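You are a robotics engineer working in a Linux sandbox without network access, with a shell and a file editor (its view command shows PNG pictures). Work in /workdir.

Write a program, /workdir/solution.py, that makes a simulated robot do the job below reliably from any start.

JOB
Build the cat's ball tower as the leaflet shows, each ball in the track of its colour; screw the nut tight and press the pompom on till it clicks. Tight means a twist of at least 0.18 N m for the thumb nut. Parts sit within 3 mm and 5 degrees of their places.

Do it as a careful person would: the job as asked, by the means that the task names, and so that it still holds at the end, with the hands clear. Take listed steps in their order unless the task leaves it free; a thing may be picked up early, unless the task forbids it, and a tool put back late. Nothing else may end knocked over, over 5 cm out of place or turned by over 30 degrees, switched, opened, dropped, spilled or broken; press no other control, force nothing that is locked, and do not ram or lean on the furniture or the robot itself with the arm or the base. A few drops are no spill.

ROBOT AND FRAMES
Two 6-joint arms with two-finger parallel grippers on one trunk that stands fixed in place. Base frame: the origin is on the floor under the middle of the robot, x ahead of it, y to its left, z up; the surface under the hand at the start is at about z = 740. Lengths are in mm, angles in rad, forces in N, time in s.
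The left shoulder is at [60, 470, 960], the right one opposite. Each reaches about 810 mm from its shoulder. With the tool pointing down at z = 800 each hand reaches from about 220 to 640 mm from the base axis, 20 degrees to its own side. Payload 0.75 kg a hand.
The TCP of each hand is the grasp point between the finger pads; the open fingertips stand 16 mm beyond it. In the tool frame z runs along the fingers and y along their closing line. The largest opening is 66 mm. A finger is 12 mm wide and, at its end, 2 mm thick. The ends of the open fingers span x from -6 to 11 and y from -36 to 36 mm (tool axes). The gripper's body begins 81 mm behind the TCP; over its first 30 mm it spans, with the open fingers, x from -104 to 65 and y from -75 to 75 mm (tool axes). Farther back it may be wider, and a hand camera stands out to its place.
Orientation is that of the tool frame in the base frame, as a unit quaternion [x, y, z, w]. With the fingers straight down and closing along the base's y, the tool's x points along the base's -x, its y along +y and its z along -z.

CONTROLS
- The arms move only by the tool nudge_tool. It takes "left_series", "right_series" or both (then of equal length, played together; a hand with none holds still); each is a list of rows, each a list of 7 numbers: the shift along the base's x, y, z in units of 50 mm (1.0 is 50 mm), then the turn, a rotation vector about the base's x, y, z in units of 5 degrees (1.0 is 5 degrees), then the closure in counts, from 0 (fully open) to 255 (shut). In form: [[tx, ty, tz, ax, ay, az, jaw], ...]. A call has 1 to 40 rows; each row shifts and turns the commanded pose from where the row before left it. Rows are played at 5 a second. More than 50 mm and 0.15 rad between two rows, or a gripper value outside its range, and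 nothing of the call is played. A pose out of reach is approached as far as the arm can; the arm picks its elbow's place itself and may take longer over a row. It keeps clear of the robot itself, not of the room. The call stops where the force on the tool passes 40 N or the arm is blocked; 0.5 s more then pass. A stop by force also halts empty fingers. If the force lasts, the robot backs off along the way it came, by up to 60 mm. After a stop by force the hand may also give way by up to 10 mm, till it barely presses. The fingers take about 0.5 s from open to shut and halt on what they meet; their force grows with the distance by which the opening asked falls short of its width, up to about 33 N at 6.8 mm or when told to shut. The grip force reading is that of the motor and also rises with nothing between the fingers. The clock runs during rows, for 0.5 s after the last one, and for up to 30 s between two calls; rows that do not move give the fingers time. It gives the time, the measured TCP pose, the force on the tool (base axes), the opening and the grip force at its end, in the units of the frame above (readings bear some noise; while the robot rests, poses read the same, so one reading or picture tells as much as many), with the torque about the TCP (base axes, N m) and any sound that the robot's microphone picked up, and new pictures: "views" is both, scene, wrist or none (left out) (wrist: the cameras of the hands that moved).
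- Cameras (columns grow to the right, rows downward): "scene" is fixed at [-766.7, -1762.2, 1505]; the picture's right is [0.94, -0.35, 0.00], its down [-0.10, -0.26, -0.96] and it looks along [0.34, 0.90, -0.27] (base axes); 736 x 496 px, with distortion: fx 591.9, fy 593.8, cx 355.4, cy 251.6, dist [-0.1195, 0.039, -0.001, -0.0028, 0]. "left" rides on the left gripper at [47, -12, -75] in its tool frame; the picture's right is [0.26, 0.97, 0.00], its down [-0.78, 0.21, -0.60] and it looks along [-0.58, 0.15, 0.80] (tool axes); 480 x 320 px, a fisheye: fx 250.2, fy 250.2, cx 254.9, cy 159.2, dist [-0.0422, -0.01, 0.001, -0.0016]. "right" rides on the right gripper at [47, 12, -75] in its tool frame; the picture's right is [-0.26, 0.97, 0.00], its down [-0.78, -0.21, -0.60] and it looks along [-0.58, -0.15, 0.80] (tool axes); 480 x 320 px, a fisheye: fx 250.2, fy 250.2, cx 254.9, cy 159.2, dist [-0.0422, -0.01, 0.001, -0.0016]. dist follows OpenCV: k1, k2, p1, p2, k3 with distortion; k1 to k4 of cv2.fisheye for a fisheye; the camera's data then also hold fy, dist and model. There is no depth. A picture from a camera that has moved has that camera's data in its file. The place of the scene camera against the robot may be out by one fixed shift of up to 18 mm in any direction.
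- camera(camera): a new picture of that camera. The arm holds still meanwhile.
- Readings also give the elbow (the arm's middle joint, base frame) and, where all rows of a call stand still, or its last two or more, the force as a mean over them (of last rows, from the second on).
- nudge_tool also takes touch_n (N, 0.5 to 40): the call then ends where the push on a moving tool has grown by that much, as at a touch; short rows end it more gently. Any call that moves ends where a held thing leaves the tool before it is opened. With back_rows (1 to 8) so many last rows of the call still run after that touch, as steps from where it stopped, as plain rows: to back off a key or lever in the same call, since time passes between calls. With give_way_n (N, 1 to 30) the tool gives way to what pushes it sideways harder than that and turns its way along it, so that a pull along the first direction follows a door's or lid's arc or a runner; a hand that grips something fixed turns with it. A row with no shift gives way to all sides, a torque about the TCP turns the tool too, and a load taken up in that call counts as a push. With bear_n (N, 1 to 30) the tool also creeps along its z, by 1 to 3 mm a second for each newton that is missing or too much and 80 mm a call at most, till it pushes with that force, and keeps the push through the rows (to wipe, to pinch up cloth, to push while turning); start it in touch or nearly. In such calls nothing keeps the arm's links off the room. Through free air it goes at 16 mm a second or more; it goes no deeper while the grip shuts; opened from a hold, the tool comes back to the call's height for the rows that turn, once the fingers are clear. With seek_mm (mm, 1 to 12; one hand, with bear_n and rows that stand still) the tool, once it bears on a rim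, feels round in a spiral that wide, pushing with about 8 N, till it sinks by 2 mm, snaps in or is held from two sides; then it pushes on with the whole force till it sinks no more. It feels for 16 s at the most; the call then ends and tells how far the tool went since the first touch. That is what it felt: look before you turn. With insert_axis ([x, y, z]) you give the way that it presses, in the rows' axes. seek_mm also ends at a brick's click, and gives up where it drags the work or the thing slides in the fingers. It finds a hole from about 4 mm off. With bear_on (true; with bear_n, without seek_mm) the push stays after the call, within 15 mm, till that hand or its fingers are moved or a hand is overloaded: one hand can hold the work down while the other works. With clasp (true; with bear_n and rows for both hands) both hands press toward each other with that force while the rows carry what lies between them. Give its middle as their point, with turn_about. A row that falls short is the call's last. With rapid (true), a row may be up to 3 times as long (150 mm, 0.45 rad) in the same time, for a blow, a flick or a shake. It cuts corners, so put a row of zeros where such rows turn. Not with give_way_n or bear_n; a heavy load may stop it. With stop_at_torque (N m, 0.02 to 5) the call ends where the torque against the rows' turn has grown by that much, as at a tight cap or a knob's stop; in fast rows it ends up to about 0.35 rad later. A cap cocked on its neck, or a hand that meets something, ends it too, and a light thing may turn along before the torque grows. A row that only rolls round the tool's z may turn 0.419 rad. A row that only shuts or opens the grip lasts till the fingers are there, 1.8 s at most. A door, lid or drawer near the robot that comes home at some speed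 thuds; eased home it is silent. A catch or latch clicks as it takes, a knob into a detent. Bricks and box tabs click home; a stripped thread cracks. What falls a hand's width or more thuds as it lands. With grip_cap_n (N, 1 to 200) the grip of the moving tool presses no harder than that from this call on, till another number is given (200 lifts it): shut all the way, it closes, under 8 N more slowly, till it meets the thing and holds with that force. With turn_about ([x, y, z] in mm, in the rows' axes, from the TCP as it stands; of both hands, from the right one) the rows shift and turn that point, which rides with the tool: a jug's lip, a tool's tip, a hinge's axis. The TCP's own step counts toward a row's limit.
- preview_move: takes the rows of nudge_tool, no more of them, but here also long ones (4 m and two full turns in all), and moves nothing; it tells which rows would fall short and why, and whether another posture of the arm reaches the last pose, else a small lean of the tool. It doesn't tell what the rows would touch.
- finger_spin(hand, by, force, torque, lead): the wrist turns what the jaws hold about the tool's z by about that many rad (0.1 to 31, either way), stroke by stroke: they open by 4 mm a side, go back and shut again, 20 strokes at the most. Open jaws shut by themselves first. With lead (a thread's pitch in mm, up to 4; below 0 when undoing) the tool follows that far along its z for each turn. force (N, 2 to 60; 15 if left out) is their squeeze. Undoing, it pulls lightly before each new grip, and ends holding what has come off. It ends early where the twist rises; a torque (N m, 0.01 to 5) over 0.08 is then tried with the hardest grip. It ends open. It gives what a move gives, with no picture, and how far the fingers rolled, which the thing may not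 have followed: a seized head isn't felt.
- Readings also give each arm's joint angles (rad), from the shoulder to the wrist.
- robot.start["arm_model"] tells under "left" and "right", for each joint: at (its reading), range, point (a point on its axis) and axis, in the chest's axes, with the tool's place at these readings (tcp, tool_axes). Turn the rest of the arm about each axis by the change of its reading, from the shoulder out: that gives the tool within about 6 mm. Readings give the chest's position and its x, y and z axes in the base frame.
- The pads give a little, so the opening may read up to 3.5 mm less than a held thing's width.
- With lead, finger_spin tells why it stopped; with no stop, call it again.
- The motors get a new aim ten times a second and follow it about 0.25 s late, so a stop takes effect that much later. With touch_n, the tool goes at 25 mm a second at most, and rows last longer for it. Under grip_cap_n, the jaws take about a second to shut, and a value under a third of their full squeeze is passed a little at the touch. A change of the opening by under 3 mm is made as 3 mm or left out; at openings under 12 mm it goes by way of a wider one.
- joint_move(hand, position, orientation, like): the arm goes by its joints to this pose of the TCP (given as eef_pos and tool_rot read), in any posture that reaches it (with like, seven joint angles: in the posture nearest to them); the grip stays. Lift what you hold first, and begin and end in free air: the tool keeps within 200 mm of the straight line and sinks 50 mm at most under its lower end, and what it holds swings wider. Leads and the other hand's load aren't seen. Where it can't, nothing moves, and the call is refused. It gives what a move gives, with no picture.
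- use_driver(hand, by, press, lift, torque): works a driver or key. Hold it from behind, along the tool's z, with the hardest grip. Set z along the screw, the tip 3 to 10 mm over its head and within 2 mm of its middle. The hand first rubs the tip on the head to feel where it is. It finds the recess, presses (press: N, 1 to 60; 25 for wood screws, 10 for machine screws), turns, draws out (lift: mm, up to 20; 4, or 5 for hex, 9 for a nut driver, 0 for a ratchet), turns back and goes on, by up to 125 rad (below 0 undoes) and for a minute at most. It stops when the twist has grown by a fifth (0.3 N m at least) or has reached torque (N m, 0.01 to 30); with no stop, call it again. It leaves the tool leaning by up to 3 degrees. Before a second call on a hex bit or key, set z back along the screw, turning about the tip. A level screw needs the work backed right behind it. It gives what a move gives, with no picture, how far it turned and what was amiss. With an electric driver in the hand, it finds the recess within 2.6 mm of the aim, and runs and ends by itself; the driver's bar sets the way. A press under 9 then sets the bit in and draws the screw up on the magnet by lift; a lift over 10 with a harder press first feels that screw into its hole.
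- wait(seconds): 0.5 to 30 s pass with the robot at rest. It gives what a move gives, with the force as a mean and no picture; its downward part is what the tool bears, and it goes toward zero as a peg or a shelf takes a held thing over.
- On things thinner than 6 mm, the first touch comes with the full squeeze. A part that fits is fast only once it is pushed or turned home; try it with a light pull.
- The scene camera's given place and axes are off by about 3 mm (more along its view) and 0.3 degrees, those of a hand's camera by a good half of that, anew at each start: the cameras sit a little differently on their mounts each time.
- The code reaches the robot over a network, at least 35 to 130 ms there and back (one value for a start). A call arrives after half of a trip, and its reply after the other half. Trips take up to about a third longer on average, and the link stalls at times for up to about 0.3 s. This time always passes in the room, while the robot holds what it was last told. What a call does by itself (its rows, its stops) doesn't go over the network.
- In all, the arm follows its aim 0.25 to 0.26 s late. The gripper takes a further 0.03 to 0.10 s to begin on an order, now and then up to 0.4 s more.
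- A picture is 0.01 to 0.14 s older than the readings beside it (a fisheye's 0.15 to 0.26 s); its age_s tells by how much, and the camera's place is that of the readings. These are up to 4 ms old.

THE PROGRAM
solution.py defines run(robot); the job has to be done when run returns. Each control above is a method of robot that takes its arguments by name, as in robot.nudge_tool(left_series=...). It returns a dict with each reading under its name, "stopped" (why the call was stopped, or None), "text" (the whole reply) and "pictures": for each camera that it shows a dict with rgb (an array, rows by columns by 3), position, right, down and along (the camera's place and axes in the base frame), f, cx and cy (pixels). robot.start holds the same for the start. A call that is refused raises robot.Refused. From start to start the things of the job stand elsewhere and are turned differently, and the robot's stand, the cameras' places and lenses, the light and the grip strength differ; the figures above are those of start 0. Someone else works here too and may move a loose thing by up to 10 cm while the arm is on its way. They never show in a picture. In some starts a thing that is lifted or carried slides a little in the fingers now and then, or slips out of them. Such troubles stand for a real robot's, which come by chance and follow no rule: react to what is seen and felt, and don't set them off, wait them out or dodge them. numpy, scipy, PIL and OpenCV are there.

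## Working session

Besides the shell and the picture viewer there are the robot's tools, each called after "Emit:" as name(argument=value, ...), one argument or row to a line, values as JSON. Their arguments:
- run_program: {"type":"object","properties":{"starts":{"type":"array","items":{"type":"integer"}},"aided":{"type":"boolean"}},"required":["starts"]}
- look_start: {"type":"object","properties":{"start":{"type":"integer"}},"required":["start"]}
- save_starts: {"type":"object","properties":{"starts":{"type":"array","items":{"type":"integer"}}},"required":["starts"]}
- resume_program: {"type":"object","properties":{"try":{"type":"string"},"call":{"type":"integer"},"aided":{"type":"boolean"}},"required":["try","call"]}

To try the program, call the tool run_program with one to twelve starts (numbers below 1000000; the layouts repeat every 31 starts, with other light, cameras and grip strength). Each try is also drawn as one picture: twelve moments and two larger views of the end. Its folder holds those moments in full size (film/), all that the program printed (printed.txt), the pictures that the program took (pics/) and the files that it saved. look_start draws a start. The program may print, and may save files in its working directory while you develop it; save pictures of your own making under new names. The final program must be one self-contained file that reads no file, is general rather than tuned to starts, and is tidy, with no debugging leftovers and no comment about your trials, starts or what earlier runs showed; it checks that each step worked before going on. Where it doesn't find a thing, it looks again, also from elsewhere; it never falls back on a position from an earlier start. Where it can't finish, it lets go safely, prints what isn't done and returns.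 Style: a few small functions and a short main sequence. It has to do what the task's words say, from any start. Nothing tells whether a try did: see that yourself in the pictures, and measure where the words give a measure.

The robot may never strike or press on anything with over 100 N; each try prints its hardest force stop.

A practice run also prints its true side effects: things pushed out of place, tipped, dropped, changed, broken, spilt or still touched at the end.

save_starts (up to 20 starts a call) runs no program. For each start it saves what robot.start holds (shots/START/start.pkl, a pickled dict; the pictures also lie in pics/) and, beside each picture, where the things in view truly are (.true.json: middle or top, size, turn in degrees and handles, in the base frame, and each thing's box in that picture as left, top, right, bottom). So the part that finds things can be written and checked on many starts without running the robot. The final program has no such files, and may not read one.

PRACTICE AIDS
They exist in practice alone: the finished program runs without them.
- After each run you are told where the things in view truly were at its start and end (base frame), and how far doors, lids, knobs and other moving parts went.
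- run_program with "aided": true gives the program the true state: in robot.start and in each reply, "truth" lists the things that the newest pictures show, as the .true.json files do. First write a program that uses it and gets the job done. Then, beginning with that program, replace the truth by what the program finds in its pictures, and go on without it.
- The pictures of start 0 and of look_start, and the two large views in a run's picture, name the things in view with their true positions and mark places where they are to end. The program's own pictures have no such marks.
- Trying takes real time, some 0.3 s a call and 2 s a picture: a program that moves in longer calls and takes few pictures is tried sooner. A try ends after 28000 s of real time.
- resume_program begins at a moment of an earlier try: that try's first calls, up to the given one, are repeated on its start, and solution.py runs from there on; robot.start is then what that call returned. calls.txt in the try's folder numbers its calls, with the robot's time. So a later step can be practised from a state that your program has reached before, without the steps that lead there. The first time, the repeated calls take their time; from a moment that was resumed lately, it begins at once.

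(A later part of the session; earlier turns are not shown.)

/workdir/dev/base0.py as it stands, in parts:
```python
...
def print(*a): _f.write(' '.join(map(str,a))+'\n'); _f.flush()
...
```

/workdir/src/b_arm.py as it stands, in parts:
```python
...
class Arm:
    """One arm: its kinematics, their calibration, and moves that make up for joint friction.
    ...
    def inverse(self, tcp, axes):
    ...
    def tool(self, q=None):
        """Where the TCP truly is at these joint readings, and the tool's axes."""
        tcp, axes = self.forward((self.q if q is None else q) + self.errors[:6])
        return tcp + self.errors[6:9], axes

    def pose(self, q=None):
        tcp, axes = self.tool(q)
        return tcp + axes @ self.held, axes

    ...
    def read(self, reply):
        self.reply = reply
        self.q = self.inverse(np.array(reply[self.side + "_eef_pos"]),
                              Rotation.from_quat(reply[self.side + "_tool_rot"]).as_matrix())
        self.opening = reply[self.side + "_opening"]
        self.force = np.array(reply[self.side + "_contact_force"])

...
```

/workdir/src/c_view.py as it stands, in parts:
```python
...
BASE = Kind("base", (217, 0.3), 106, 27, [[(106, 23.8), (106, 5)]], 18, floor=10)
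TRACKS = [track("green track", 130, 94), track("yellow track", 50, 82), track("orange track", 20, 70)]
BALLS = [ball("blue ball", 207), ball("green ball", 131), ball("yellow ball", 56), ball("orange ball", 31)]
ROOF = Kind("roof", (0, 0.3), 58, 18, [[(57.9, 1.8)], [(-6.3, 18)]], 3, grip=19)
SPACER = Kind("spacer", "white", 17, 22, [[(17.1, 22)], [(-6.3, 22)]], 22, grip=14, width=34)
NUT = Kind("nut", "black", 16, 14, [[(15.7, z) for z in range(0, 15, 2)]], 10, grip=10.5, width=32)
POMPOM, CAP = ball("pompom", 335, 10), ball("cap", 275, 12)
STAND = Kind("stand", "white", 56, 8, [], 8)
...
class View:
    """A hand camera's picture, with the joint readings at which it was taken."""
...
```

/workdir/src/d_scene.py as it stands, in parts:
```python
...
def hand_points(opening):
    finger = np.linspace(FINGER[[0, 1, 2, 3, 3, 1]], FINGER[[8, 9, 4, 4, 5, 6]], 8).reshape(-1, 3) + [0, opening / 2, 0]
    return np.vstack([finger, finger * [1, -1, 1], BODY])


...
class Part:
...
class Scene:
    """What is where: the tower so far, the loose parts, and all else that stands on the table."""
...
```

```bash
cd /workdir; cat src/d_scene.py src/e_steps.py; cat tmp/exp.py dev/rec.py dev/build.sh
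```

```text
# ---------------------------------------------------------------- the table

# Where each hand looks from: x and y from the base, the hand's offset and its tilt.
LOOKOUTS = {"left": [(-130, 300, 60, 35), (10, 280, 35, 45), (-130, 120, 45, 35), (-150, -30, 20, 45),
                     (-50, 30, -15, 47), (-130, 120, -45, 35), (10, 280, -35, 45)],
            "right": [(-130, -380, 60, 35), (20, -390, 35, 45), (170, -330, 20, 45), (20, -190, 50, 45),
                      (-130, 0, 25, 40), (-30, -30, -25, 45), (-140, -180, -70, 30), (120, -330, -25, 45),
                      (-60, -420, -40, 40)]}


def block(xs, ys, zs):
    steps = [np.linspace(low, high, int((high - low) / 13) + 2) for low, high in (xs, ys, zs)]
    return np.stack(np.meshgrid(*steps), -1).reshape(-1, 3)


BODY = np.vstack([block((-25, 25), (-75, 75), (-94, -81)), block((25, 65), (-30, 30), (-91, -78)),
                  block((-101, -25), (-26, 26), (-109, -96)), block((-111, -90), (-26, 26), (-140, -117))])


def hand_points(opening):
    finger = np.linspace(FINGER[[0, 1, 2, 3, 3, 1]], FINGER[[8, 9, 4, 4, 5, 6]], 8).reshape(-1, 3) + [0, opening / 2, 0]
    return np.vstack([finger, finger * [1, -1, 1], BODY])


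def solid(place, radius, height):
    """Points that fill an upright cylinder."""
    rings = np.vstack([r * AROUND[::max(1, int(60 / (r + 5)))] for r in np.arange(radius, 0, -7)])
    return np.vstack([place + rings + z * UP for z in np.arange(height, 0, -8)])


class Part:
    def __init__(self, kind, place):
        self.kind, self.place = kind, place


class Scene:
    """What is where: the tower so far, the loose parts, and all else that stands on the table."""

    def __init__(self, robot):
        self.left, self.right = self.arms = Arm(robot, "left"), Arm(robot, "right")
        self.base, self.stack, self.parts, self.clutter = None, [BASE], [], np.zeros((0, 3))
        self.wanted = [*TRACKS, ROOF, *BALLS, NUT, CAP, POMPOM] + [SPACER] * 4

    def top(self):
        return TABLE + sum(kind.height for kind in self.stack)

    def part(self, kind):
        for part in self.parts:
            if part.kind is kind:
                return part
        raise Failed(f"the {kind.name} was not found")

    def used(self, part):
        self.parts.remove(part)
        self.wanted.remove(part.kind)

    def give_way_to(self, arm):
        other = self.left if arm is self.right else self.right
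        if apart(other.pose()[0], other.shoulder + [270, 0, 0]) > 40:
            other.park()

    def find_base(self):
        for arm, x, y in ((self.right, 350, -130), (self.left, 350, 80), (self.right, 350, -330)):
            point = np.array([x, y, TRAVEL + 30])
            arm.travel(point, arm.facing(point, -25 * arm.sign, 45))
            found = spot([arm.look()], BASE, point * [1, 1, 0] + [150, 0, TABLE], 300)
            arm.park()
            if found and found[0][0] > 0.6:
                self.base = found[0][1]
                return
        raise Failed("the tower's base was not found")

    def look_round(self, arms):
        views = []
        for arm in arms:
            arm.opening_asked = FULL_OPENING
            for x, y, offset, tilt in LOOKOUTS[arm.side]:
                point = at_height(self.base + [x, y, 0], TRAVEL + 12)
                arm.travel(point, arm.facing(point, offset, tilt))
                views.append(arm.look())
            arm.park()
        return views

    def survey(self):
        """Finds the base, calibrates the arms on the round parts, and maps the table."""
        for arm in self.arms:
            arm.anchor()
            arm.park()
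        self.find_base()
        views, sightings = self.look_round(self.arms), []
        for view in views:
            for kind in DISCS:
                for score, place in spot([view], kind, at_height(view.camera()[0], TABLE), 400)[:1]:
                    place, agreed = fit([view], kind, place, 14, free_height=True)
                    if score > 0.6 and agreed > 0.6 and abs(place[2] - TABLE) < 45:
                        sightings.append((view, kind, place))
        places, misses = calibrate(self.arms, sightings)
        log('cal', len(sightings), np.median(np.abs(misses)), *[np.r_[np.degrees(a.errors[:6]), a.errors[6:12]] for a in self.arms])
        self.base = places.get(BASE, self.base)
        self.map_table(views)

    def map_table(self, views):
        self.parts = []
        for kind, count in Counter(self.wanted).items():
            self.parts += [Part(kind, place) for place in self.locate(views, kind, self.base, 700)[:count]]
        stands = [Part(STAND, place) for _, place in spot(views, STAND, self.base + [-100, -300, 0], 200)[:1]]
        self.clutter = self.carve(views, self.parts + stands + [Part(BASE, self.base)])
        log('parts', [(p.kind.name, p.place.round()) for p in self.parts + stands], len(self.clutter))

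    def locate(self, views, kind, middle, reach):
        """Places of the loose parts of this kind that these pictures show, the surest first."""
        found = []
        for score, place in spot(views, kind, middle, reach)[:8]:
            place, share = fit(views, kind, place, 5, free_height=kind in BALLS and len(views) > 1)
            log('    cand', kind.name, round(score, 2), round(share, 2), place.round())
            if share > 0.3 and abs(place[2] - TABLE) < 12 and apart(place, self.base) > BASE.radius:
                found.append((score * share, place))
        return [place for _, place in sorted(found, key=lambda item: -item[0])]

    def carve(self, views, known):
        """Points through which bare table is not seen and no known part stands."""
        grid, points = square(self.base, 640, 8), []
        bare = [((view.saturation < 0.14) & (np.abs(view.value - 0.92) < 0.3)).astype(np.float32) for view in views]
        for height in range(0, 160, 10):
            values, seen = np.array([view.sample(image, grid + height * UP)
                                     for view, image in zip(views, bare)]).swapaxes(0, 1)
            free = (values * seen).sum(0) > np.maximum(0.35 * seen.sum(0), 0.5)
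            if height == 0:
                free = cv2.morphologyEx(free.astype(np.uint8), cv2.MORPH_OPEN, np.ones((2, 2)))
                for part in known:
                    free[np.linalg.norm(grid - part.place, axis=2) < part.kind.radius + (24 if part.kind is STAND else 9)] = 1
                _, patches = cv2.connectedComponents(free, connectivity=4)
                on_top = patches == patches[len(grid) // 2, len(grid) // 2]
                edge = cv2.convexHull(cv2.findNonZero(on_top.astype(np.uint8)))
                self.outline = grid[edge[:, 0, 1], edge[:, 0, 0], :2].astype(np.float32)
                blocked = cv2.erode(cv2.fillConvexPoly(np.zeros_like(free), edge, 1), np.ones((3, 3))) > free
            blocked &= free == 0
            points.append(grid[blocked] + (height + 5) * UP)
        return np.vstack(points)

    def obstacles(self, without=(), tower=True):
        solids = [solid(part.place, part.kind.radius, part.kind.height) for part in self.parts if part not in without]
        if tower:
            feet = TABLE + np.cumsum([0] + [kind.height for kind in self.stack])
            solids += [solid(at_height(self.base, z), kind.radius, kind.height) for kind, z in zip(self.stack, feet)]
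            solids.append(solid(self.base, 6, POST_TOP - TABLE))
        return cKDTree(np.vstack([self.clutter, *solids]))


def crowding(obstacles, points, margin=22.0):
    """Grows as these points come within the margin of anything."""
    gaps = obstacles.query(points, distance_upper_bound=margin)[0]
    return float(np.sum((1 - np.minimum(gaps, margin) / margin) ** 3))


def stances(arm, point, tilts, opening, obstacles, rise, signs=(1, -1)):
    """(cost, tool axes, side) of the ways to lean at a point and to rise from it, the roomiest first."""
    found, hand = [], hand_points(opening) - arm.held
    for tilt in tilts:
        for offset in np.outer(signs, range(13, 110, 6)).ravel():
            axes = arm.facing(point, offset, tilt)
            if all(arm.reaches(point + z * UP, axes) for z in np.linspace(0, rise, 4)):
                cost = crowding(obstacles, point + hand @ axes.T) + abs(abs(offset) - 25) / 200 + abs(tilt - tilts[0]) / 100
                found.append((cost, axes, int(np.sign(offset))))
    return sorted(found, key=lambda stance: stance[0])


# ---------------------------------------------------------------- handling parts

# At this tilt the hand clears both the post and the table.
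LEANING = 44


def sight_part(scene, arm, part, reach):
    """Corrects a part's place from a new picture."""
    found = scene.locate([arm.look()], part.kind, part.place, reach)
    if not found:
        raise Failed(f"the {part.kind.name} is no longer where it was")
    log('  sight', part.kind.name, found[0] - part.place)
    part.place = found[0]


def sight_tower(scene, view):
    """Corrects the tower's place from its topmost disc."""
    level_ = max(i for i, kind in enumerate(scene.stack) if kind is not SPACER)
    kind, foot = scene.stack[level_], TABLE + sum(kind.height for kind in scene.stack[:level_])
    for _, place in spot([view], kind, at_height(scene.base, foot), 130)[:1]:
        place, share = fit([view], kind, place, 8)
        log('  tower', kind.name, (place - scene.base)[:2], round(share, 2))
        if share > 0.5:
            scene.base = at_height(place, TABLE)
            return
    raise Failed("the tower is not where it was")


def check_grip(arm, kind):
    if abs(arm.opening + 1.5 - kind.width) > 3.5:
        raise Failed(f"the {kind.name} is not in the fingers")


def take(scene, arm, part, axes):
    """Closes in on a part, looking at it on the way, and grips it."""
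    kind = part.kind
    arm.opening_asked = FULL_OPENING
    arm.travel(part.place + (kind.grip + 70) * UP, axes)
    for rise, reach in ((25, 20), (2, 12)):
        sight_part(scene, arm, part, reach)
        arm.opening_asked = kind.width + 17
        arm.go(part.place + (kind.grip + rise) * UP, axes)
    arm.settle(part.place + kind.grip * UP, axes, 1.2)
    sight_part(scene, arm, part, 8)
    log('  at grip', arm.pose()[0] - part.place - kind.grip * UP, arm.force)
    arm.set_opening(0)
    log('  closed', arm.opening)
    check_grip(arm, kind)
    tcp, axes = arm.tool()
    arm.held = axes.T @ (part.place - tcp) * [1, 0, 1]


def release(arm, opening):
    arm.set_opening(opening)
    arm.held = GRIP


def plan_stacking(scene, kind):
    """The part, arm and tool axes (at the part, at the post) that suit best."""
    plans, seat = [], at_height(scene.base, scene.top() + kind.grip)
    for part in [part for part in scene.parts if part.kind is kind]:
        near_part, near_post = scene.obstacles([part]), scene.obstacles([part], tower=False)
        for arm in scene.arms:
            for sign in (1, -1):
                start = stances(arm, part.place + kind.grip * UP, [LEANING], kind.width + 17, near_part, 70, [sign])
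                end = stances(arm, seat, [LEANING], kind.width + 17, near_post, TRAVEL + 4 - seat[2], [sign])
                if start and end:
                    cost = start[0][0] + end[0][0] + apart(part.place, arm.shoulder) / 2000
                    plans.append((cost, part, arm, start[0][1], end[0][1]))
    if not plans:
        raise Failed(f"no hand can bring the {kind.name} to the post")
    log(kind.name, [(round(p[0], 2), p[2].side) for p in sorted(plans, key=lambda plan: plan[0])[:3]])
    return min(plans, key=lambda plan: plan[0])[1:]


def thread(scene, arm, kind, axes):
    """Puts the held part over the post's tip."""
    tip = at_height(scene.base, POST_TOP)
    arm.settle(tip + 7 * UP, axes, 1.0)
    for depth in (3, 14):
        arm.go(tip - depth * UP, axes, step=5, learn=depth == 3)
        log('  thread', arm.pose()[0] - tip + depth * UP, arm.force)
    if arm.pose()[0][2] > POST_TOP - 8:
        raise Failed(f"the {kind.name} did not go over the post")


def lower(scene, arm, kind, axes):
    """Slides the held part down the post to its seat."""
    seat = at_height(scene.base, scene.top())
    for z in np.linspace(POST_TOP - 14, seat[2] - 2, int((POST_TOP - seat[2]) / 30) + 2)[1:]:
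        arm.go(at_height(seat, z), axes, step=8, learn=False)
        log('  down', round(z), arm.pose()[0] - at_height(seat, z), arm.force)
        check_grip(arm, kind)
        if arm.pose()[0][2] > z + 10:
            raise Failed(f"the {kind.name} stuck on the post")


def stack(scene, kind):
    part, arm, at_part, at_post = plan_stacking(scene, kind)
    scene.give_way_to(arm)
    arm.opening_asked = FULL_OPENING
    arm.travel(at_height(scene.base, TRAVEL), at_post)
    sight_tower(scene, arm.look())
    take(scene, arm, part, at_part)
    log('  inhand', fit([arm.look()], kind, arm.pose()[0], 4, True)[0] - arm.pose()[0])
    arm.travel(at_height(scene.base, POST_TOP + 14), at_post, POST_TOP + 14)
    check_grip(arm, kind)
    log('  inhand', fit([arm.look()], kind, arm.pose()[0], 4, True)[0] - arm.pose()[0], arm.opening)
    thread(scene, arm, kind, at_post)
    lower(scene, arm, kind, at_post)
    release(arm, kind.width + 14)
    arm.go(at_height(scene.base, TRAVEL), at_post, learn=False)
    scene.used(part)
    scene.stack.append(kind)
    log('  truth', arm.look() and [(t['name'], t['centre'], t['tilt']) for t in arm.robot.truth or [] if apart(t['centre'], scene.base) < 10][-2:])


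def lay_ball(scene, kind):
    arm, part, track_ = scene.right, scene.part(kind), scene.stack[-2]
    scene.give_way_to(arm)
    options = stances(arm, part.place + kind.grip * UP, [20, 10, 0, 30, 40], 49, scene.obstacles([part]), 70)
    if not options:
        raise Failed(f"the {kind.name} is out of reach")
    log(kind.name, options[0][0])
    take(scene, arm, part, options[0][1])
    floor = scene.top() - SPACER.height - track_.height + track_.floor
    place = at_height(scene.base, floor + 2) - (track_.radius - 20.5) * level(arm.outward(scene.base))
    axes = arm.facing(place, 20 * options[0][2], 30)
    arm.travel(place + 30 * UP, axes, max(floor + 60, TABLE + 130))
    arm.go(place + 3 * UP, axes)
    arm.settle(place, axes, 1.5)
    log('  ball', arm.pose()[0] - place, arm.force, arm.opening)
    check_grip(arm, kind)
    release(arm, 42)
    arm.go(place + 90 * UP, axes)
    arm.look()
    scene.used(part)
def run(robot):
    robot=Rec(robot)
    try:
        sc=Scene(robot); sc.survey(); save_state(sc,'survey')
        for bl,cover in zip(BALLS,TRACKS+[ROOF]):
            stack(sc,SPACER); lay_ball(sc,bl); stack(sc,cover)
        sc.left.park(); sc.right.park(); save_state(sc,'roof')
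    except Failed as e: log('FAILED',e); print('FAILED',e)
    finally: dump()
# ---- development recorder (not part of the final program)
import pickle as _pk, sys as _sys
np.set_printoptions(suppress=True,linewidth=200,precision=2)
_out=open('out.txt','w'); REC=[]
def log(*a): _out.write(' '.join(map(str,a))+'\n'); _out.flush()
class Rec:
    def __init__(s,robot): s._r=robot; s.start=robot.start; s.Refused=robot.Refused; s.n=0; s.truth=robot.start.get('truth'); REC.append(('start',{},robot.start))
    def __getattr__(s,name):
        def call(**kw):
            r=getattr(s._r,name)(**kw); s.n+=1; REC.append((name,kw,r))
            if r.get('truth'): s.truth=r['truth']
            extra=[l for l in r['text'].split('\n') if not l.startswith(('time_s','left_','right_','chest','head','left joints','right joints','taken','truth'))]
            if r['stopped'] or extra: log('   #%d'%s.n,name,r.get('time_s'),r['stopped'],extra)
            return r
        return call
def dump(): _pk.dump(REC,open('rec.pkl','wb'))
def true_at(robot,name,near=None):
    c=[t for t in robot.truth if t['name']==name]
    if not c: return None
    t=min(c,key=lambda t:0 if near is None else apart(t['centre'],near)); return t
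KINDS={k.name:k for k in [BASE,*TRACKS,*BALLS,ROOF,SPACER,NUT,CAP,POMPOM,STAND]}
def save_state(sc,name):
    rb=sc.left.robot
    st=dict(n=rb.n,arms=[{k:v for k,v in a.__dict__.items() if k not in('robot','reply')} for a in sc.arms],
      sc={k:v for k,v in sc.__dict__.items() if k not in('left','right','arms','stack','parts','wanted')},
      stack=[k.name for k in sc.stack],wanted=[k.name for k in sc.wanted],parts=[(p.kind.name,p.place) for p in sc.parts])
    _pk.dump(st,open('state_%s.pkl'%name,'wb')); log('== state',name,'call',rb.n)
def load_state(robot,blob):
    import base64,zlib
    st=_pk.loads(zlib.decompress(base64.b64decode(blob))); sc=Scene.__new__(Scene); sc.__dict__.update(st['sc']); arms=[]
    for d in st['arms']:
        a=Arm.__new__(Arm); a.__dict__.update(d); a.robot=robot; a.reply=robot.start; arms.append(a)
    sc.left,sc.right=sc.arms=tuple(arms); sc.stack=[KINDS[n] for n in st['stack']]; sc.wanted=[KINDS[n] for n in st['wanted']]
    sc.parts=[Part(KINDS[n],p) for n,p in st['parts']]; robot.n=st['n']; return sc
#!/bin/bash
# dev build: src + recorder + experiment [state.pkl to embed as STATE]
cd /workdir; cat src/*.py dev/rec.py ${1:-tmp/exp.py} > solution.py
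if [ -n "$2" ]; then python -c "
import sys,base64,zlib,pickle; b=open('$2','rb').read(); print('STATE=%r'%base64.b64encode(zlib.compress(b))); print('resume at call',pickle.loads(b)['n'],file=sys.stderr)" >> solution.py; fi
python -m py_compile solution.py
```

```bash
cd /workdir; ls runs/010_start1 runs/010_start1/* | head -60; for s in 1 3 8; do echo == $s; cat runs/010_start$s/out.txt | cut -c1-260 | grep -v cand; done
```

```text
runs/010_start1/calls.txt
runs/010_start1/film.png
runs/010_start1/out.txt
runs/010_start1/printed.txt
runs/010_start1/rec.pkl
runs/010_start1/solution.py
runs/010_start1/state_survey.pkl

runs/010_start1:
calls.txt
film
film.png
out.txt
pics
printed.txt
rec.pkl
solution.py
state_survey.pkl

runs/010_start1/film:
00_0s.png
01_15s.png
02_38s.png
03_51s.png
04_69s.png
05_81s.png
06_98s.png
07_112s.png
08_130s.png
09_154s.png
10_209s.png
11_222s.png

runs/010_start1/pics:
000_left.json
000_left.png
000_right.json
000_right.png
000_scene.json
000_scene.png
009_right.json
009_right.png
014_left.json
014_left.png
016_left.json
016_left.png
019_left.json
019_left.png
022_left.json
022_left.png
028_left.json
028_left.png
031_left.json
031_left.png
033_left.json
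033_left.png
039_right.json
039_right.png
041_right.json
041_right.png
== 1
cal 35 0.1654645305776353 [-0.34 -0.24  0.44 -0.29 -0.05 -0.27  0.61  0.24  0.27  0.79  2.28 -4.22] [-0.04  0.05 -0.05  1.32 -1.72 -3.6  -0.61 -0.24  0.08 -4.4   0.06  2.32]
parts [('green track', array([500., 267., 740.])), ('yellow track', array([ 529., -303.,  740.])), ('orange track', array([ 376., -204.,  740.])), ('roof', array([351., 140., 740.])), ('blue ball', array([ 490., -181.,  740.])), ('green ball', array([ 482., -4
== state survey call 44
spacer [(np.float64(0.26), 'right'), (np.float64(0.28), 'left'), (np.float64(0.39), 'left')]
  tower base [ 0.04 -0.58] 1.0
  sight spacer [-0.33 -0.94  0.  ]
  sight spacer [-0.16 -0.54  0.  ]
  sight spacer [-0.25 -0.32  0.  ]
  at grip [ 0.22  0.53 -0.11] [ 0.9 -0.2  0.2]
  closed 32.0
  inhand [ 0.38  0.26 -1.24]
  inhand [ 0.62  0.33 -1.23] 32.0
  thread [0.78 0.3  1.45] [0.2 0.2 1.2]
  thread [-0.    0.35  0.87] [-0.2 -0.4  0.3]
  down 921 [0.46 0.11 4.58] [-5.1 -3.8  9.1]
  down 895 [ 4.31  3.55 29.99] [-8.7 -8.  19.8]
FAILED the spacer stuck on the post
== 3
cal 40 0.1946460964703125 [ 0.85  0.15  0.17 -2.71 -0.2  -1.25 -2.75  0.19 -1.02 -0.05  2.22  0.73] [-0.48 -0.1   0.03  2.11  1.75 -0.83  2.76 -0.19 -0.12  2.02 -1.23 -3.43]
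parts [('green track', array([486., 228., 740.])), ('yellow track', array([ 522., -355.,  740.])), ('orange track', array([ 359., -268.,  740.])), ('roof', array([356.,  80., 740.])), ('blue ball', array([ 668., -502.,  742.])), ('green ball', array([ 326., -4
== state survey call 44
spacer [(np.float64(0.26), 'left'), (np.float64(0.48), 'left'), (np.float64(0.5), 'right')]
  tower base [0.25 0.31] 1.0
  sight spacer [-0.4   0.91  0.  ]
  sight spacer [-0.17 -0.05  0.  ]
  sight spacer [-0.06  0.18  0.  ]
  at grip [ 0.05 -0.45 -0.17] [ 1.1 -0.7 -1.6]
  closed 31.8
  inhand [-0.26 -0.03  0.38]
  inhand [-0.03 -0.54  0.72] 31.8
  thread [ 0.04 -0.01 -4.78] [ 6.  -3.9  0.4]
  thread [-0.73  0.13  0.69] [ 5.1 -4.8  0. ]
  down 921 [-0.36  0.88 -2.97] [ 1.2 -0.5 -0.9]
  down 895 [-0.16  0.35  3.55] [ 0.6 -0.7  0.7]
  down 869 [0.79 0.17 5.82] [-0.1 -0.6  1.1]
  down 843 [ 0.47 -0.28  4.37] [-0.5  2.2  1.2]
  down 817 [ 0.48 -0.92  3.9 ] [0.6 0.4 1.2]
  down 791 [ 0.83 -0.26  3.94] [-0.3 -0.4  0.7]
  down 765 [-0.15  0.14  1.99] [-2.   1.6  1.1]
  truth [('tower base', [488.0, -83.0, 850.0], 0), ('tower spacer', [488.0, -83.0, 778.0], 0)]
blue ball 0.17939829325004214
  sight blue ball [-0.68 -1.49  0.  ]
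  sight blue ball [ 0.09 -0.49  0.  ]
   #92 nudge_tool 274.7 stopped in row 1 (right hand): the force on the tool passed its limit at 40 N (the readings are from after the stop); the commanded pose is now the measured one ['stops so far: 1, the hardest at 40 N', 'stopped in row 1 (right hand): th
   #93 nudge_tool 276.1 None ['stops so far: 1, the hardest at 40 N']
   #94 nudge_tool 277.2 None ['stops so far: 1, the hardest at 40 N']
   #95 nudge_tool 278.4 None ['stops so far: 1, the hardest at 40 N']
   #96 nudge_tool 279.2 None ['stops so far: 1, the hardest at 40 N']
  sight blue ball [ 0.38 -0.58  0.  ]
  at grip [11.15  4.76 22.98] [24.5  2.  23.9]
   #97 nudge_tool 280.8 None ['stops so far: 1, the hardest at 40 N']
  closed 0.0
FAILED the blue ball is not in the fingers
== 8
cal 40 0.19557785687525542 [-0.6  -0.23  0.18  2.3   1.31  0.98  0.65  1.53 -2.11  1.77  0.19 -6.05] [-0.29  0.06  0.29  1.1   1.02  0.74 -0.64 -1.53 -0.1   0.02  1.96 -1.39]
parts [('green track', array([495., 213., 740.])), ('yellow track', array([ 519., -357.,  740.])), ('orange track', array([ 366., -257.,  740.])), ('roof', array([329.,  87., 740.])), ('blue ball', array([ 346., -492.,  741.])), ('green ball', array([ 513., -2
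== state survey call 44
spacer [(np.float64(0.17), 'left'), (np.float64(0.2), 'left'), (np.float64(0.27), 'right')]
  tower base [-0.23 -0.57] 1.0
   #49 nudge_tool 201.8 None ["left hand out of reach, approached as far as the arm can: row 8 (row 8: the arm would meet the robot's body; short by 5.0 mm and 0.0 rad)"]
FAILED the left arm was stopped on its way
```

```bash
cd /workdir; ls runs/010_start1/pics | tail -12; cat runs/010_start1/printed.txt | tail -40 | cut -c1-250; tail -25 runs/010_start1/calls.txt | cut -c1-200
```

```text
067_right.json
067_right.png
069_right.json
069_right.png
071_right.json
071_right.png
076_right.json
076_right.png
078_right.json
078_right.png
081_right.json
081_right.png
FAILED the spacer stuck on the post
42 146.5 s nudge_tool
43 147.3 s nudge_tool
44 153.8 s nudge_tool
45 187.2 s nudge_tool
46 188.1 s nudge_tool
47 193.2 s nudge_tool
48 194.0 s nudge_tool
49 195.9 s nudge_tool
50 196.7 s nudge_tool
51 198.2 s nudge_tool
52 199.4 s nudge_tool
53 200.7 s nudge_tool
54 201.5 s nudge_tool
55 203.0 s nudge_tool
56 203.8 s nudge_tool
57 209.3 s nudge_tool
58 210.1 s nudge_tool
59 211.4 s nudge_tool
60 212.7 s nudge_tool
61 213.9 s nudge_tool
62 215.1 s nudge_tool
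63 216.6 s nudge_tool
64 218.2 s nudge_tool
65 220.0 s nudge_tool
66 221.9 s nudge_tool
```

View /workdir/runs/010_start1/film.png

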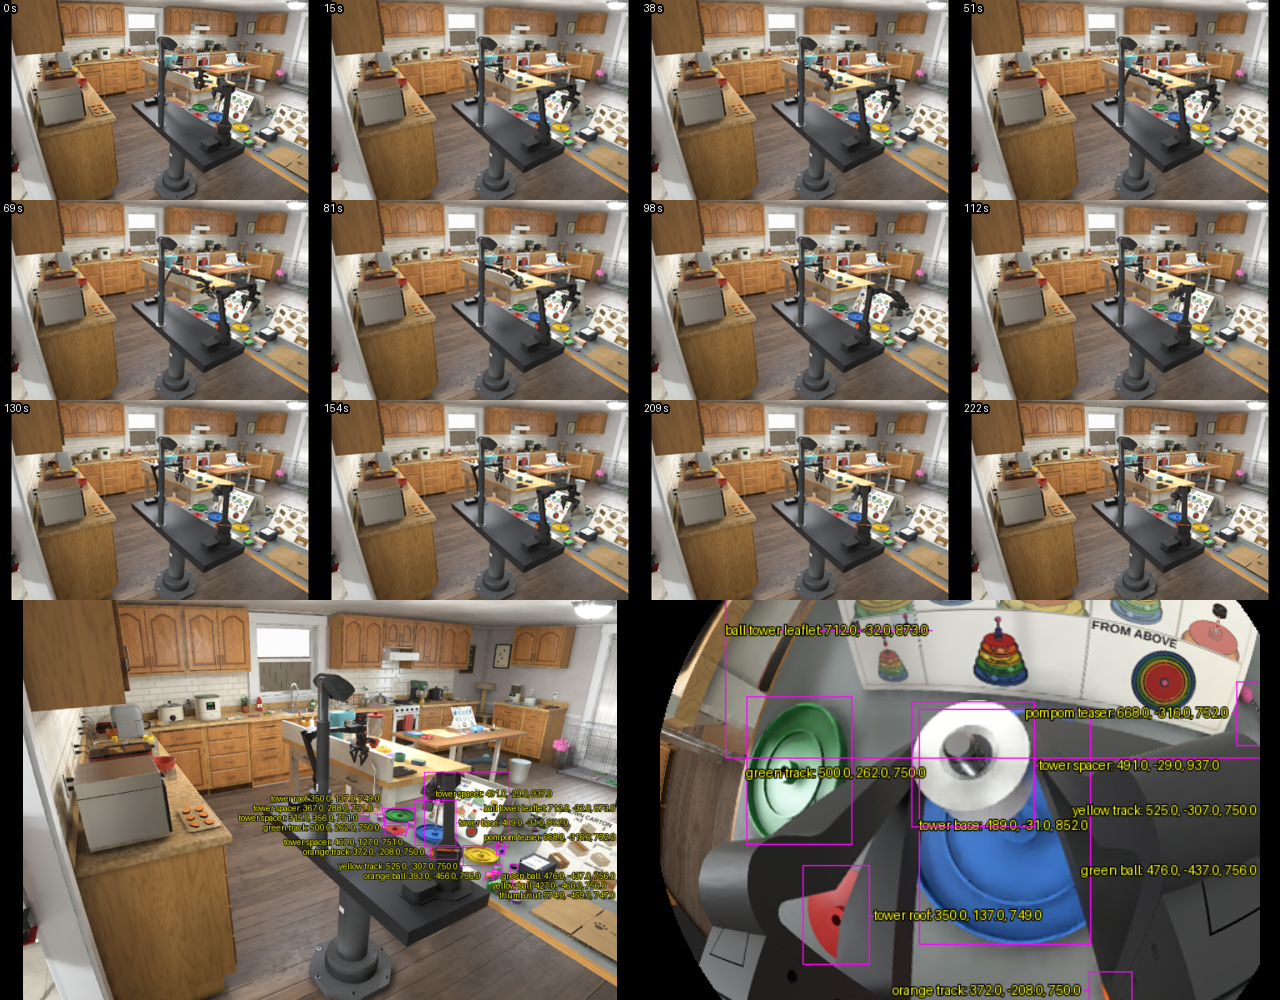

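```bash
cd /workdir; ls runs/010_start1/pics/*.png | tail -12; cat dev/mont.py; python - <<'E'
from PIL import Image
import glob
fs=sorted(glob.glob('runs/010_start1/pics/*_right.png'))[-7:]
print(fs)
ims=[Image.open(f) for f in (fs[0],fs[-1])]
W=Image.new('RGB',(1600,800))
W.paste(ims[0].crop((140,40,340,240)).resize((800,800),Image.BICUBIC),(0,0))
W.paste(ims[1].crop((140,40,340,240)).resize((800,800),Image.BICUBIC),(800,0))
W.save('tmp/v.png')
E
```

```text
runs/010_start1/pics/047_right.png
runs/010_start1/pics/050_right.png
runs/010_start1/pics/055_right.png
runs/010_start1/pics/057_right.png
runs/010_start1/pics/060_right.png
runs/010_start1/pics/062_right.png
runs/010_start1/pics/067_right.png
runs/010_start1/pics/069_right.png
runs/010_start1/pics/071_right.png
runs/010_start1/pics/076_right.png
runs/010_start1/pics/078_right.png
runs/010_start1/pics/081_right.png
import sys,cv2,numpy as np,glob,os
# mont.py out scale cols files...
out,sc,cols=sys.argv[1],float(sys.argv[2]),int(sys.argv[3]); ims=[]
for f in sys.argv[4:]:
    a=cv2.imread(f)
    if 'scene' not in f and 'film' not in f and not os.environ.get('RAW'): a=a[::-1,::-1]
    a=cv2.resize(np.ascontiguousarray(a),(int(480*sc),int(320*sc)),interpolation=cv2.INTER_CUBIC if a.shape[1]<480*sc else cv2.INTER_AREA)
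    cv2.putText(a,os.path.basename(f)[:-4],(3,14),0,0.5,(0,255,255),1); ims.append(a)
while len(ims)%cols: ims.append(ims[0]*0)
cv2.imwrite(out,np.vstack([np.hstack(ims[i:i+cols]) for i in range(0,len(ims),cols)]))
['runs/010_start1/pics/062_right.png', 'runs/010_start1/pics/067_right.png', 'runs/010_start1/pics/069_right.png', 'runs/010_start1/pics/071_right.png', 'runs/010_start1/pics/076_right.png', 'runs/010_start1/pics/078_right.png', 'runs/010_start1/pics/081_right.png']
```

View /workdir/tmp/v.png

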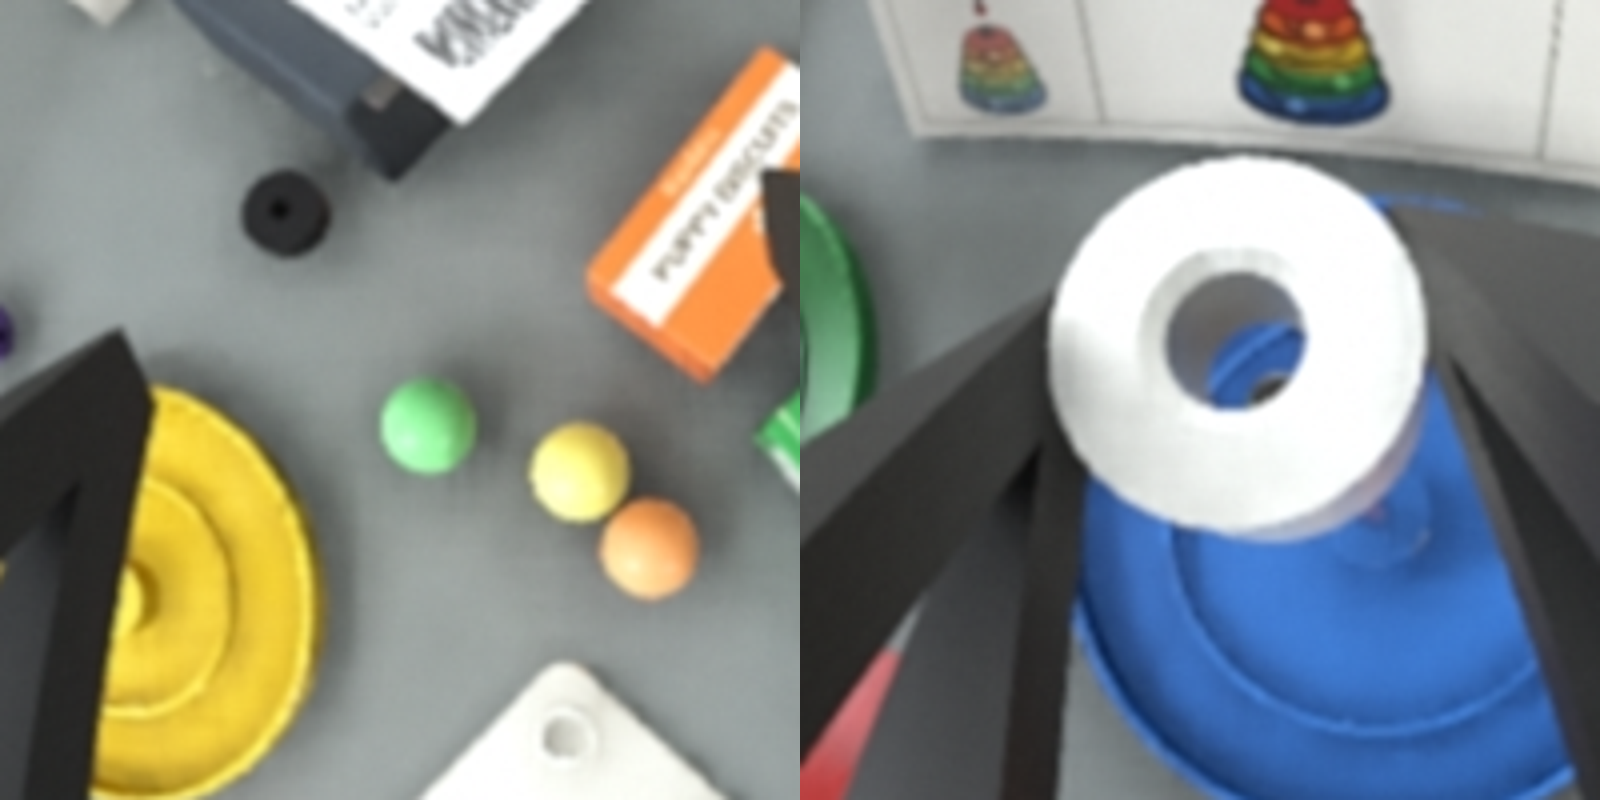

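```bash
cd /workdir; python - <<'E'
from PIL import Image
import glob
fs=sorted(glob.glob('runs/010_start1/pics/*_right.png'))[-7:]
ims=[Image.open(f) for f in (fs[1],fs[2])]
W=Image.new('RGB',(1600,800))
W.paste(ims[0].crop((180,100,280,200)).resize((800,800),Image.BICUBIC),(0,0))
W.paste(ims[0].resize((800,533),Image.BICUBIC),(800,0))
W.save('tmp/v.png')
E
grep -n -E "thread|down|step|-8|z " runs/009_start1/out.txt | head -50 | cut -c1-150
```

```text
13:  down 953 [0.05 0.57 3.9 ] [ 0.5 -0.8  0.2] [ 0.44 -0.2  -0.1 ]
14:  down 939 [ 0.24 -0.19  0.36] [0.3 0.2 1.8] [ 0.18 -0.19 -0.11]
15:  down 925 [-1.02 -0.21 -0.25] [0.6 0.3 0.6] [-0.35  0.37  0.07]
16:  down 911 [-0.11  0.28 -0.36] [-2.5 -2.3  2.6] [-0.17 -0.06  0.09]
17:  down 873 [-0.15  0.08  0.62] [-0.5  0.2  0.8] [ 0.   -0.04  0.24]
18:  down 836 [ 0.26  0.29 -0.  ] [-0.5 -0.9  1.4] [ 0.16 -0.12 -0.24]
19:  down 798 [-0.36  0.41 -0.06] [-0.1  0.1  1.2] [0.06 0.14 0.08]
20:  down 760 [0.66 0.47 6.53] [-12.4 -11.6  12. ] [ 0.21 -0.37 -0.04]
40:  down 953 [ 0.24 -0.47  0.28] [ 0.2 -0.7 -0.7] [-0.12 -0.01 -0.08]
41:  down 939 [-0.26 -0.39  0.18] [-0.6  0.  -0.2] [-0.01 -0.01 -0.35]
42:  down 925 [-0.19  0.84  0.11] [ 0.  -0.5  1.1] [-0.13 -0.08  0.19]
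43:  down 911 [0.05 0.39 0.82] [-0.2 -0.2 -0.1] [-0.13 -0.08  0.18]
44:  down 879 [ 0.74  0.33 -1.35] [ 0.4 -0.6  0. ] [0.47 0.06 0.06]
45:  down 846 [ 0.46 -0.06  0.57] [-0.6 -0.6  0.4] [-0.01  0.11 -0.1 ]
46:  down 814 [0.6  0.1  0.28] [-0.6  0.6 -0.1] [-0.12 -0.07  0.14]
47:  down 782 [ 1.07 -1.98  3.49] [-2.9  3.   2.5] [-0.53 -0.26  0.02]
59:  down 953 [-1.7   0.41  0.03] [ 0.3 -0.7  1. ] [ 0.01  0.4  -0.09]
60:  down 939 [ 0.93  0.78 -4.06] [ 0.6 -0.4  1.1] [ 0.23 -0.12  0.3 ]
61:  down 925 [ 0.4  -0.6   2.86] [0.3 0.1 1.2] [ 0.   -0.29 -0.26]
62:  down 911 [-0.11 -0.4   1.09] [0.8 0.7 2. ] [-0.21 -0.04  0.4 ]
63:  down 884 [-0.1  -1.13 -0.34] [0.4 0.1 1.2] [-0.21  0.14 -0.47]
64:  down 856 [-0.23 -0.07  1.73] [ 0.7 -1.7  0.9] [-0.03 -0.01 -0.06]
65:  down 829 [-0.63 -0.11 -3.1 ] [ 0.6 -0.8  0.7] [ 0.14  0.14 -0.2 ]
66:  down 802 [ 0.76 -1.34  6.75] [-5.   5.8  8.7] [-0.65 -0.14  0.48]
86:  down 953 [ 1.38 -0.04  2.41] [1.2 0.3 0.5] [ 0.17 -0.22 -0.18]
87:  down 939 [0.25 0.13 0.57] [ 0.7 -0.5  0.5] [ 0.24 -0.31  0.23]
88:  down 925 [ 1.07 -0.55  1.35] [ 0.5 -0.8  2.9] [-0.04 -0.19 -0.21]
89:  down 911 [ 0.78 -1.62 -0.02] [ 0.2 -1.   1.5] [-0.1  -0.13 -0.08]
90:  down 889 [ 1.1  -2.1  -0.73] [-1.3 -2.8  2.7] [-0.16  0.38 -0.41]
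91:  down 868 [ 1.27 -1.98 -2.06] [-1.4 -3.7  1.2] [ 0.01 -0.27 -0.05]
92:  down 846 [ 0.66 -1.69 -0.18] [-3.2 -6.8  2.8] [-0.15  0.54 -0.15]
93:  down 824 [ 2.54 -0.42  6.42] [ -6.8 -12.   10.3] [ 0.62 -0.31 -0.18]
94:  truth [('tower base', [490.0, -31.0, 850.0], 0), ('green track', [490.0, -31.0, 799.0], 0), ('green ball', [438.0, -84.0, 808.0], 5), ('tower spa
```

View /workdir/tmp/v.png

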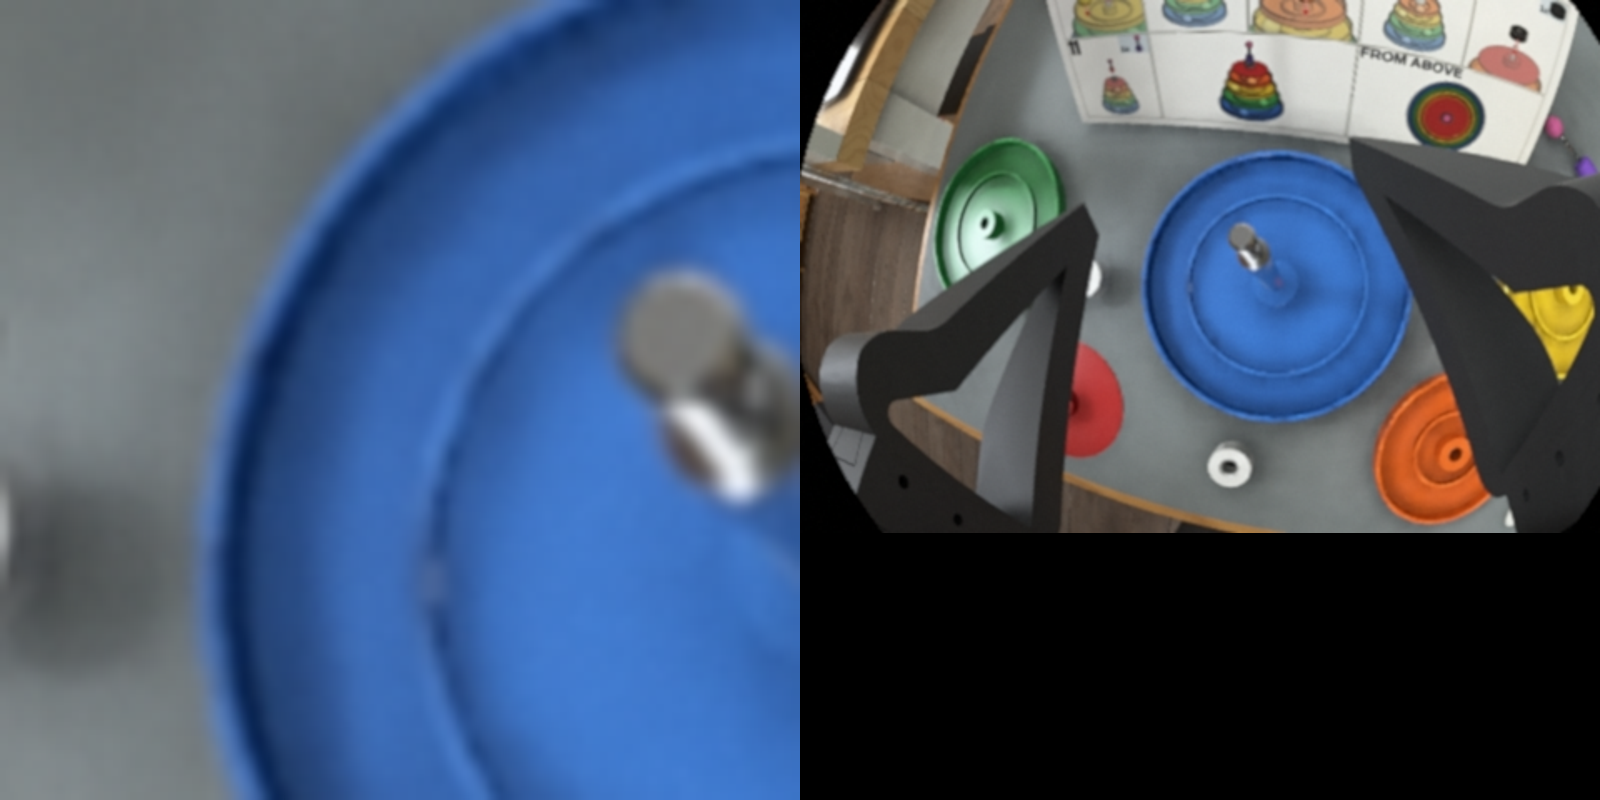

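```bash
cd /workdir; cat > dev/off.py <<'E'
import pickle,glob,sys,json,base64,zlib,numpy as np,cv2
np.set_printoptions(suppress=True,linewidth=200,precision=2)
for f in sorted(glob.glob('/workdir/src/*.py')): exec(compile(open(f).read(),f,'exec'))
def log(*a): print(*a) if VERB else None
VERB=True
KINDS={k.name:k for k in [BASE,*TRACKS,*BALLS,ROOF,SPACER,NUT,CAP,POMPOM,STAND]}
class Fake:
    def __init__(s,start): s.start=start
def rec(run): return pickle.load(open('/workdir/runs/%s/rec.pkl'%run,'rb'))
def state(run,name,start=None):
    st=pickle.load(open('/workdir/runs/%s/state_%s.pkl'%(run,name),'rb')); sc=Scene.__new__(Scene); sc.__dict__.update(st['sc']); arms=[]
    for d in st['arms']:
        a=Arm.__new__(Arm); a.__dict__.update(d); a.robot=None; arms.append(a)
    sc.left,sc.right=sc.arms=tuple(arms); sc.stack=[KINDS[n] for n in st['stack']]; sc.wanted=[KINDS[n] for n in st['wanted']]
    sc.parts=[Part(KINDS[n],p) for n,p in st['parts']]; return sc
def views_of(R,sc,lo=0,hi=10**6):
    out=[]
    for i,(n,kw,r) in enumerate(R):
        if lo<=i<=hi and kw.get('views')=='wrist':
            a=sc.left if 'left_series' in kw else sc.right
            a.read(r); v=View(a); v.n=i; v.raw=r['pictures'][a.side]['rgb']; out.append(v)
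    return out
E
python - <<'E'
exec(open('dev/off.py').read())
R=rec('010_start8'); sc=state('010_start8','survey')
print(R[49][2]['text'])
a=sc.left; a.read(R[48][2]); print(a.q,a.pose()[0]); 
rows=np.array(R[49][1]['left_series']); print(len(rows)); 
tcp=np.array(R[48][2]['left_eef_pos']); ax=Rotation.from_quat(R[48][2]['left_tool_rot']).as_matrix()
for i,r in enumerate(rows):
    tcp=tcp+50*r[:3]; ax=Rotation.from_rotvec(np.radians(5*r[3:6])).as_matrix()@ax
    print(i+1,tcp,ax[:,2],a.inverse(tcp,ax),'wrist',tcp-ax[:,2]*a.links[2])
print(a.links,a.shoulder)
print([(p.kind.name,p.place.round()) for p in sc.parts if p.kind is SPACER], sc.base)
E
```

```text
time_s: 201.8
left_eef_pos: [284.4, 220.3, 842.0]
left_tool_rot: [0.905, -0.196, 0.368, 0.082]
left_contact_force: [-0.6, -0.8, 1.4]
left_torque: [-0.05, 0.09, -0.03]
left_opening: 65.9
left_finger_force: 0.0
left_joint angles: [1.098, 0.079, 0.0, 2.609, -1.967, 0.487, -0.611]
left_elbow: [98.0, 396.0, 1254.1]
left hand out of reach, approached as far as the arm can: row 8 (row 8: the arm would meet the robot's body; short by 5.0 mm and 0.0 rad)
right_eef_pos: [331.0, -471.2, 1057.2]
right_tool_rot: [0.002, 1.0, 0.0, 0.015]
right_contact_force: [0.7, -0.3, -0.9]
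right_torque: [0.02, 0.01, -0.02]
right_opening: 65.9
right_finger_force: 0.0
right_joint angles: [-0.005, -0.309, 0.0, 1.904, 0.0, 1.518, -0.002]
right_elbow: [25.0, -470.1, 1263.9]
left joints allow a turn about the tool's z of: [0.0, 0.0]
chest position: [-0.0, 0.2, 960.3]
chest axes: [[1.0, 0.0, 0.0], [0.0, 1.0, 0.0], [0.0, 0.0, 1.0]]
[ 1.1  -0.36  2.33 -0.84  0.68 -1.93] [300.42 221.68 992.82]
10
1 [ 290.01  224.59 1000.67] [ 0.67 -0.28 -0.69] [ 1.1  -0.4   2.38 -0.85  0.67 -1.91] wrist [ 157.08  279.68 1139.2 ]
2 [ 290.01  224.59 1000.67] [ 0.67 -0.28 -0.69] [ 1.1  -0.4   2.38 -0.85  0.67 -1.91] wrist [ 157.08  279.68 1139.2 ]
3 [289.2  223.4  972.97] [ 0.66 -0.28 -0.7 ] [ 1.1  -0.34  2.44 -0.95  0.6  -1.77] wrist [ 157.33  279.19 1112.22]
4 [288.19 222.33 945.01] [ 0.65 -0.28 -0.7 ] [ 1.1  -0.28  2.49 -1.1   0.54 -1.6 ] wrist [ 157.58  278.7  1085.2 ]
5 [287.03 221.52 916.77] [ 0.65 -0.28 -0.71] [ 1.1  -0.2   2.54 -1.29  0.49 -1.38] wrist [ 157.83  278.22 1058.14]
6 [285.82 221.1  888.33] [ 0.64 -0.28 -0.71] [ 1.1  -0.1   2.57 -1.51  0.46 -1.12] wrist [ 158.07  277.75 1031.04]
7 [285.76 221.74 860.52] [ 0.64 -0.28 -0.72] [ 1.1   0.    2.59 -1.76  0.47 -0.84] wrist [ 158.3   277.32 1003.9 ]
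8 [285.02 221.61 832.4 ] [ 0.63 -0.28 -0.72] [ 1.1   0.12  2.6  -1.99  0.5  -0.58] wrist [158.52 276.92 976.73]
9 [285.02 221.61 832.4 ] [ 0.63 -0.28 -0.72] [ 1.1   0.12  2.6  -1.99  0.5  -0.58] wrist [158.52 276.92 976.73]
10 [285.02 221.61 832.4 ] [ 0.63 -0.28 -0.72] [ 1.1   0.12  2.6  -1.99  0.5  -0.58] wrist [158.52 276.92 976.73]
[np.float64(305.8062458485765), np.float64(300.05261205328645), np.float64(199.7328716060529)] [ 60.  470.2 960.3]
[('spacer', array([293., 232., 740.])), ('spacer', array([353., 237., 740.])), ('spacer', array([357., 318., 740.])), ('spacer', array([317., -48., 740.]))] [482.06 -82.09 740.  ]
```

```bash
cd /workdir; ls runs/010_start3/pics/*.png | tail -5; RAW=1 python dev/mont.py tmp/v.png 1.3 2 $(ls runs/010_start3/pics/*_right.png | tail -4); python - <<'E'
exec(open('dev/off.py').read())
sc=state('010_start3','survey'); R=rec('010_start3')
a=sc.right; a.read(R[96][2]); tcp,ax=a.tool(); print(tcp,ax)
H=tcp+hand_points(49)@ax.T
im=np.zeros((900,900,3),np.uint8)
def P(p): return (int(450-(p[1]+350)*1.2),int(900-(p[0]-200)*1.2))
for p in sc.clutter[np.argsort(sc.clutter[:,2])]:
    c=cv2.applyColorMap(np.uint8([[min(255,(p[2]-740)*1.6)]]),cv2.COLORMAP_JET)[0,0].tolist(); cv2.circle(im,P(p),4,c,-1)
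for p in sc.parts: cv2.circle(im,P(p.place),int(p.kind.radius*1.2),(255,255,255),1)
for p in H: cv2.circle(im,P(p),1,(255,0,255),-1)
cv2.polylines(im,[np.int32([P(p) for p in sc.outline])],True,(0,255,0))
cv2.imwrite('tmp/w.png',im)
print([ (t['name'],t['centre'],t.get('size'),t.get('turn')) for t in R[0][2]['truth'] if 'feeder' in t['name']])
print(H[np.argsort(H[:,2])][-200::20])
E
```

```text
runs/010_start3/pics/085_left.png
runs/010_start3/pics/105_left.png
runs/010_start3/pics/111_right.png
runs/010_start3/pics/114_right.png
runs/010_start3/pics/122_right.png
[ 677.24 -499.77  789.61] [[ 0.87  0.32  0.38]
 [ 0.31 -0.95  0.09]
 [ 0.39  0.04 -0.92]]
[]
[[ 660.34 -475.76  872.97]
 [ 672.41 -479.01  874.34]
 [ 659.08 -515.72  875.55]
 [ 671.14 -551.2   876.97]
 [ 657.89 -476.36  878.96]
 [ 616.06 -522.42  880.59]
 [ 664.67 -539.97  882.48]
 [ 678.64 -476.5   884.19]
 [ 671.5  -524.26  886.84]
 [ 692.15 -458.93  891.47]]
```

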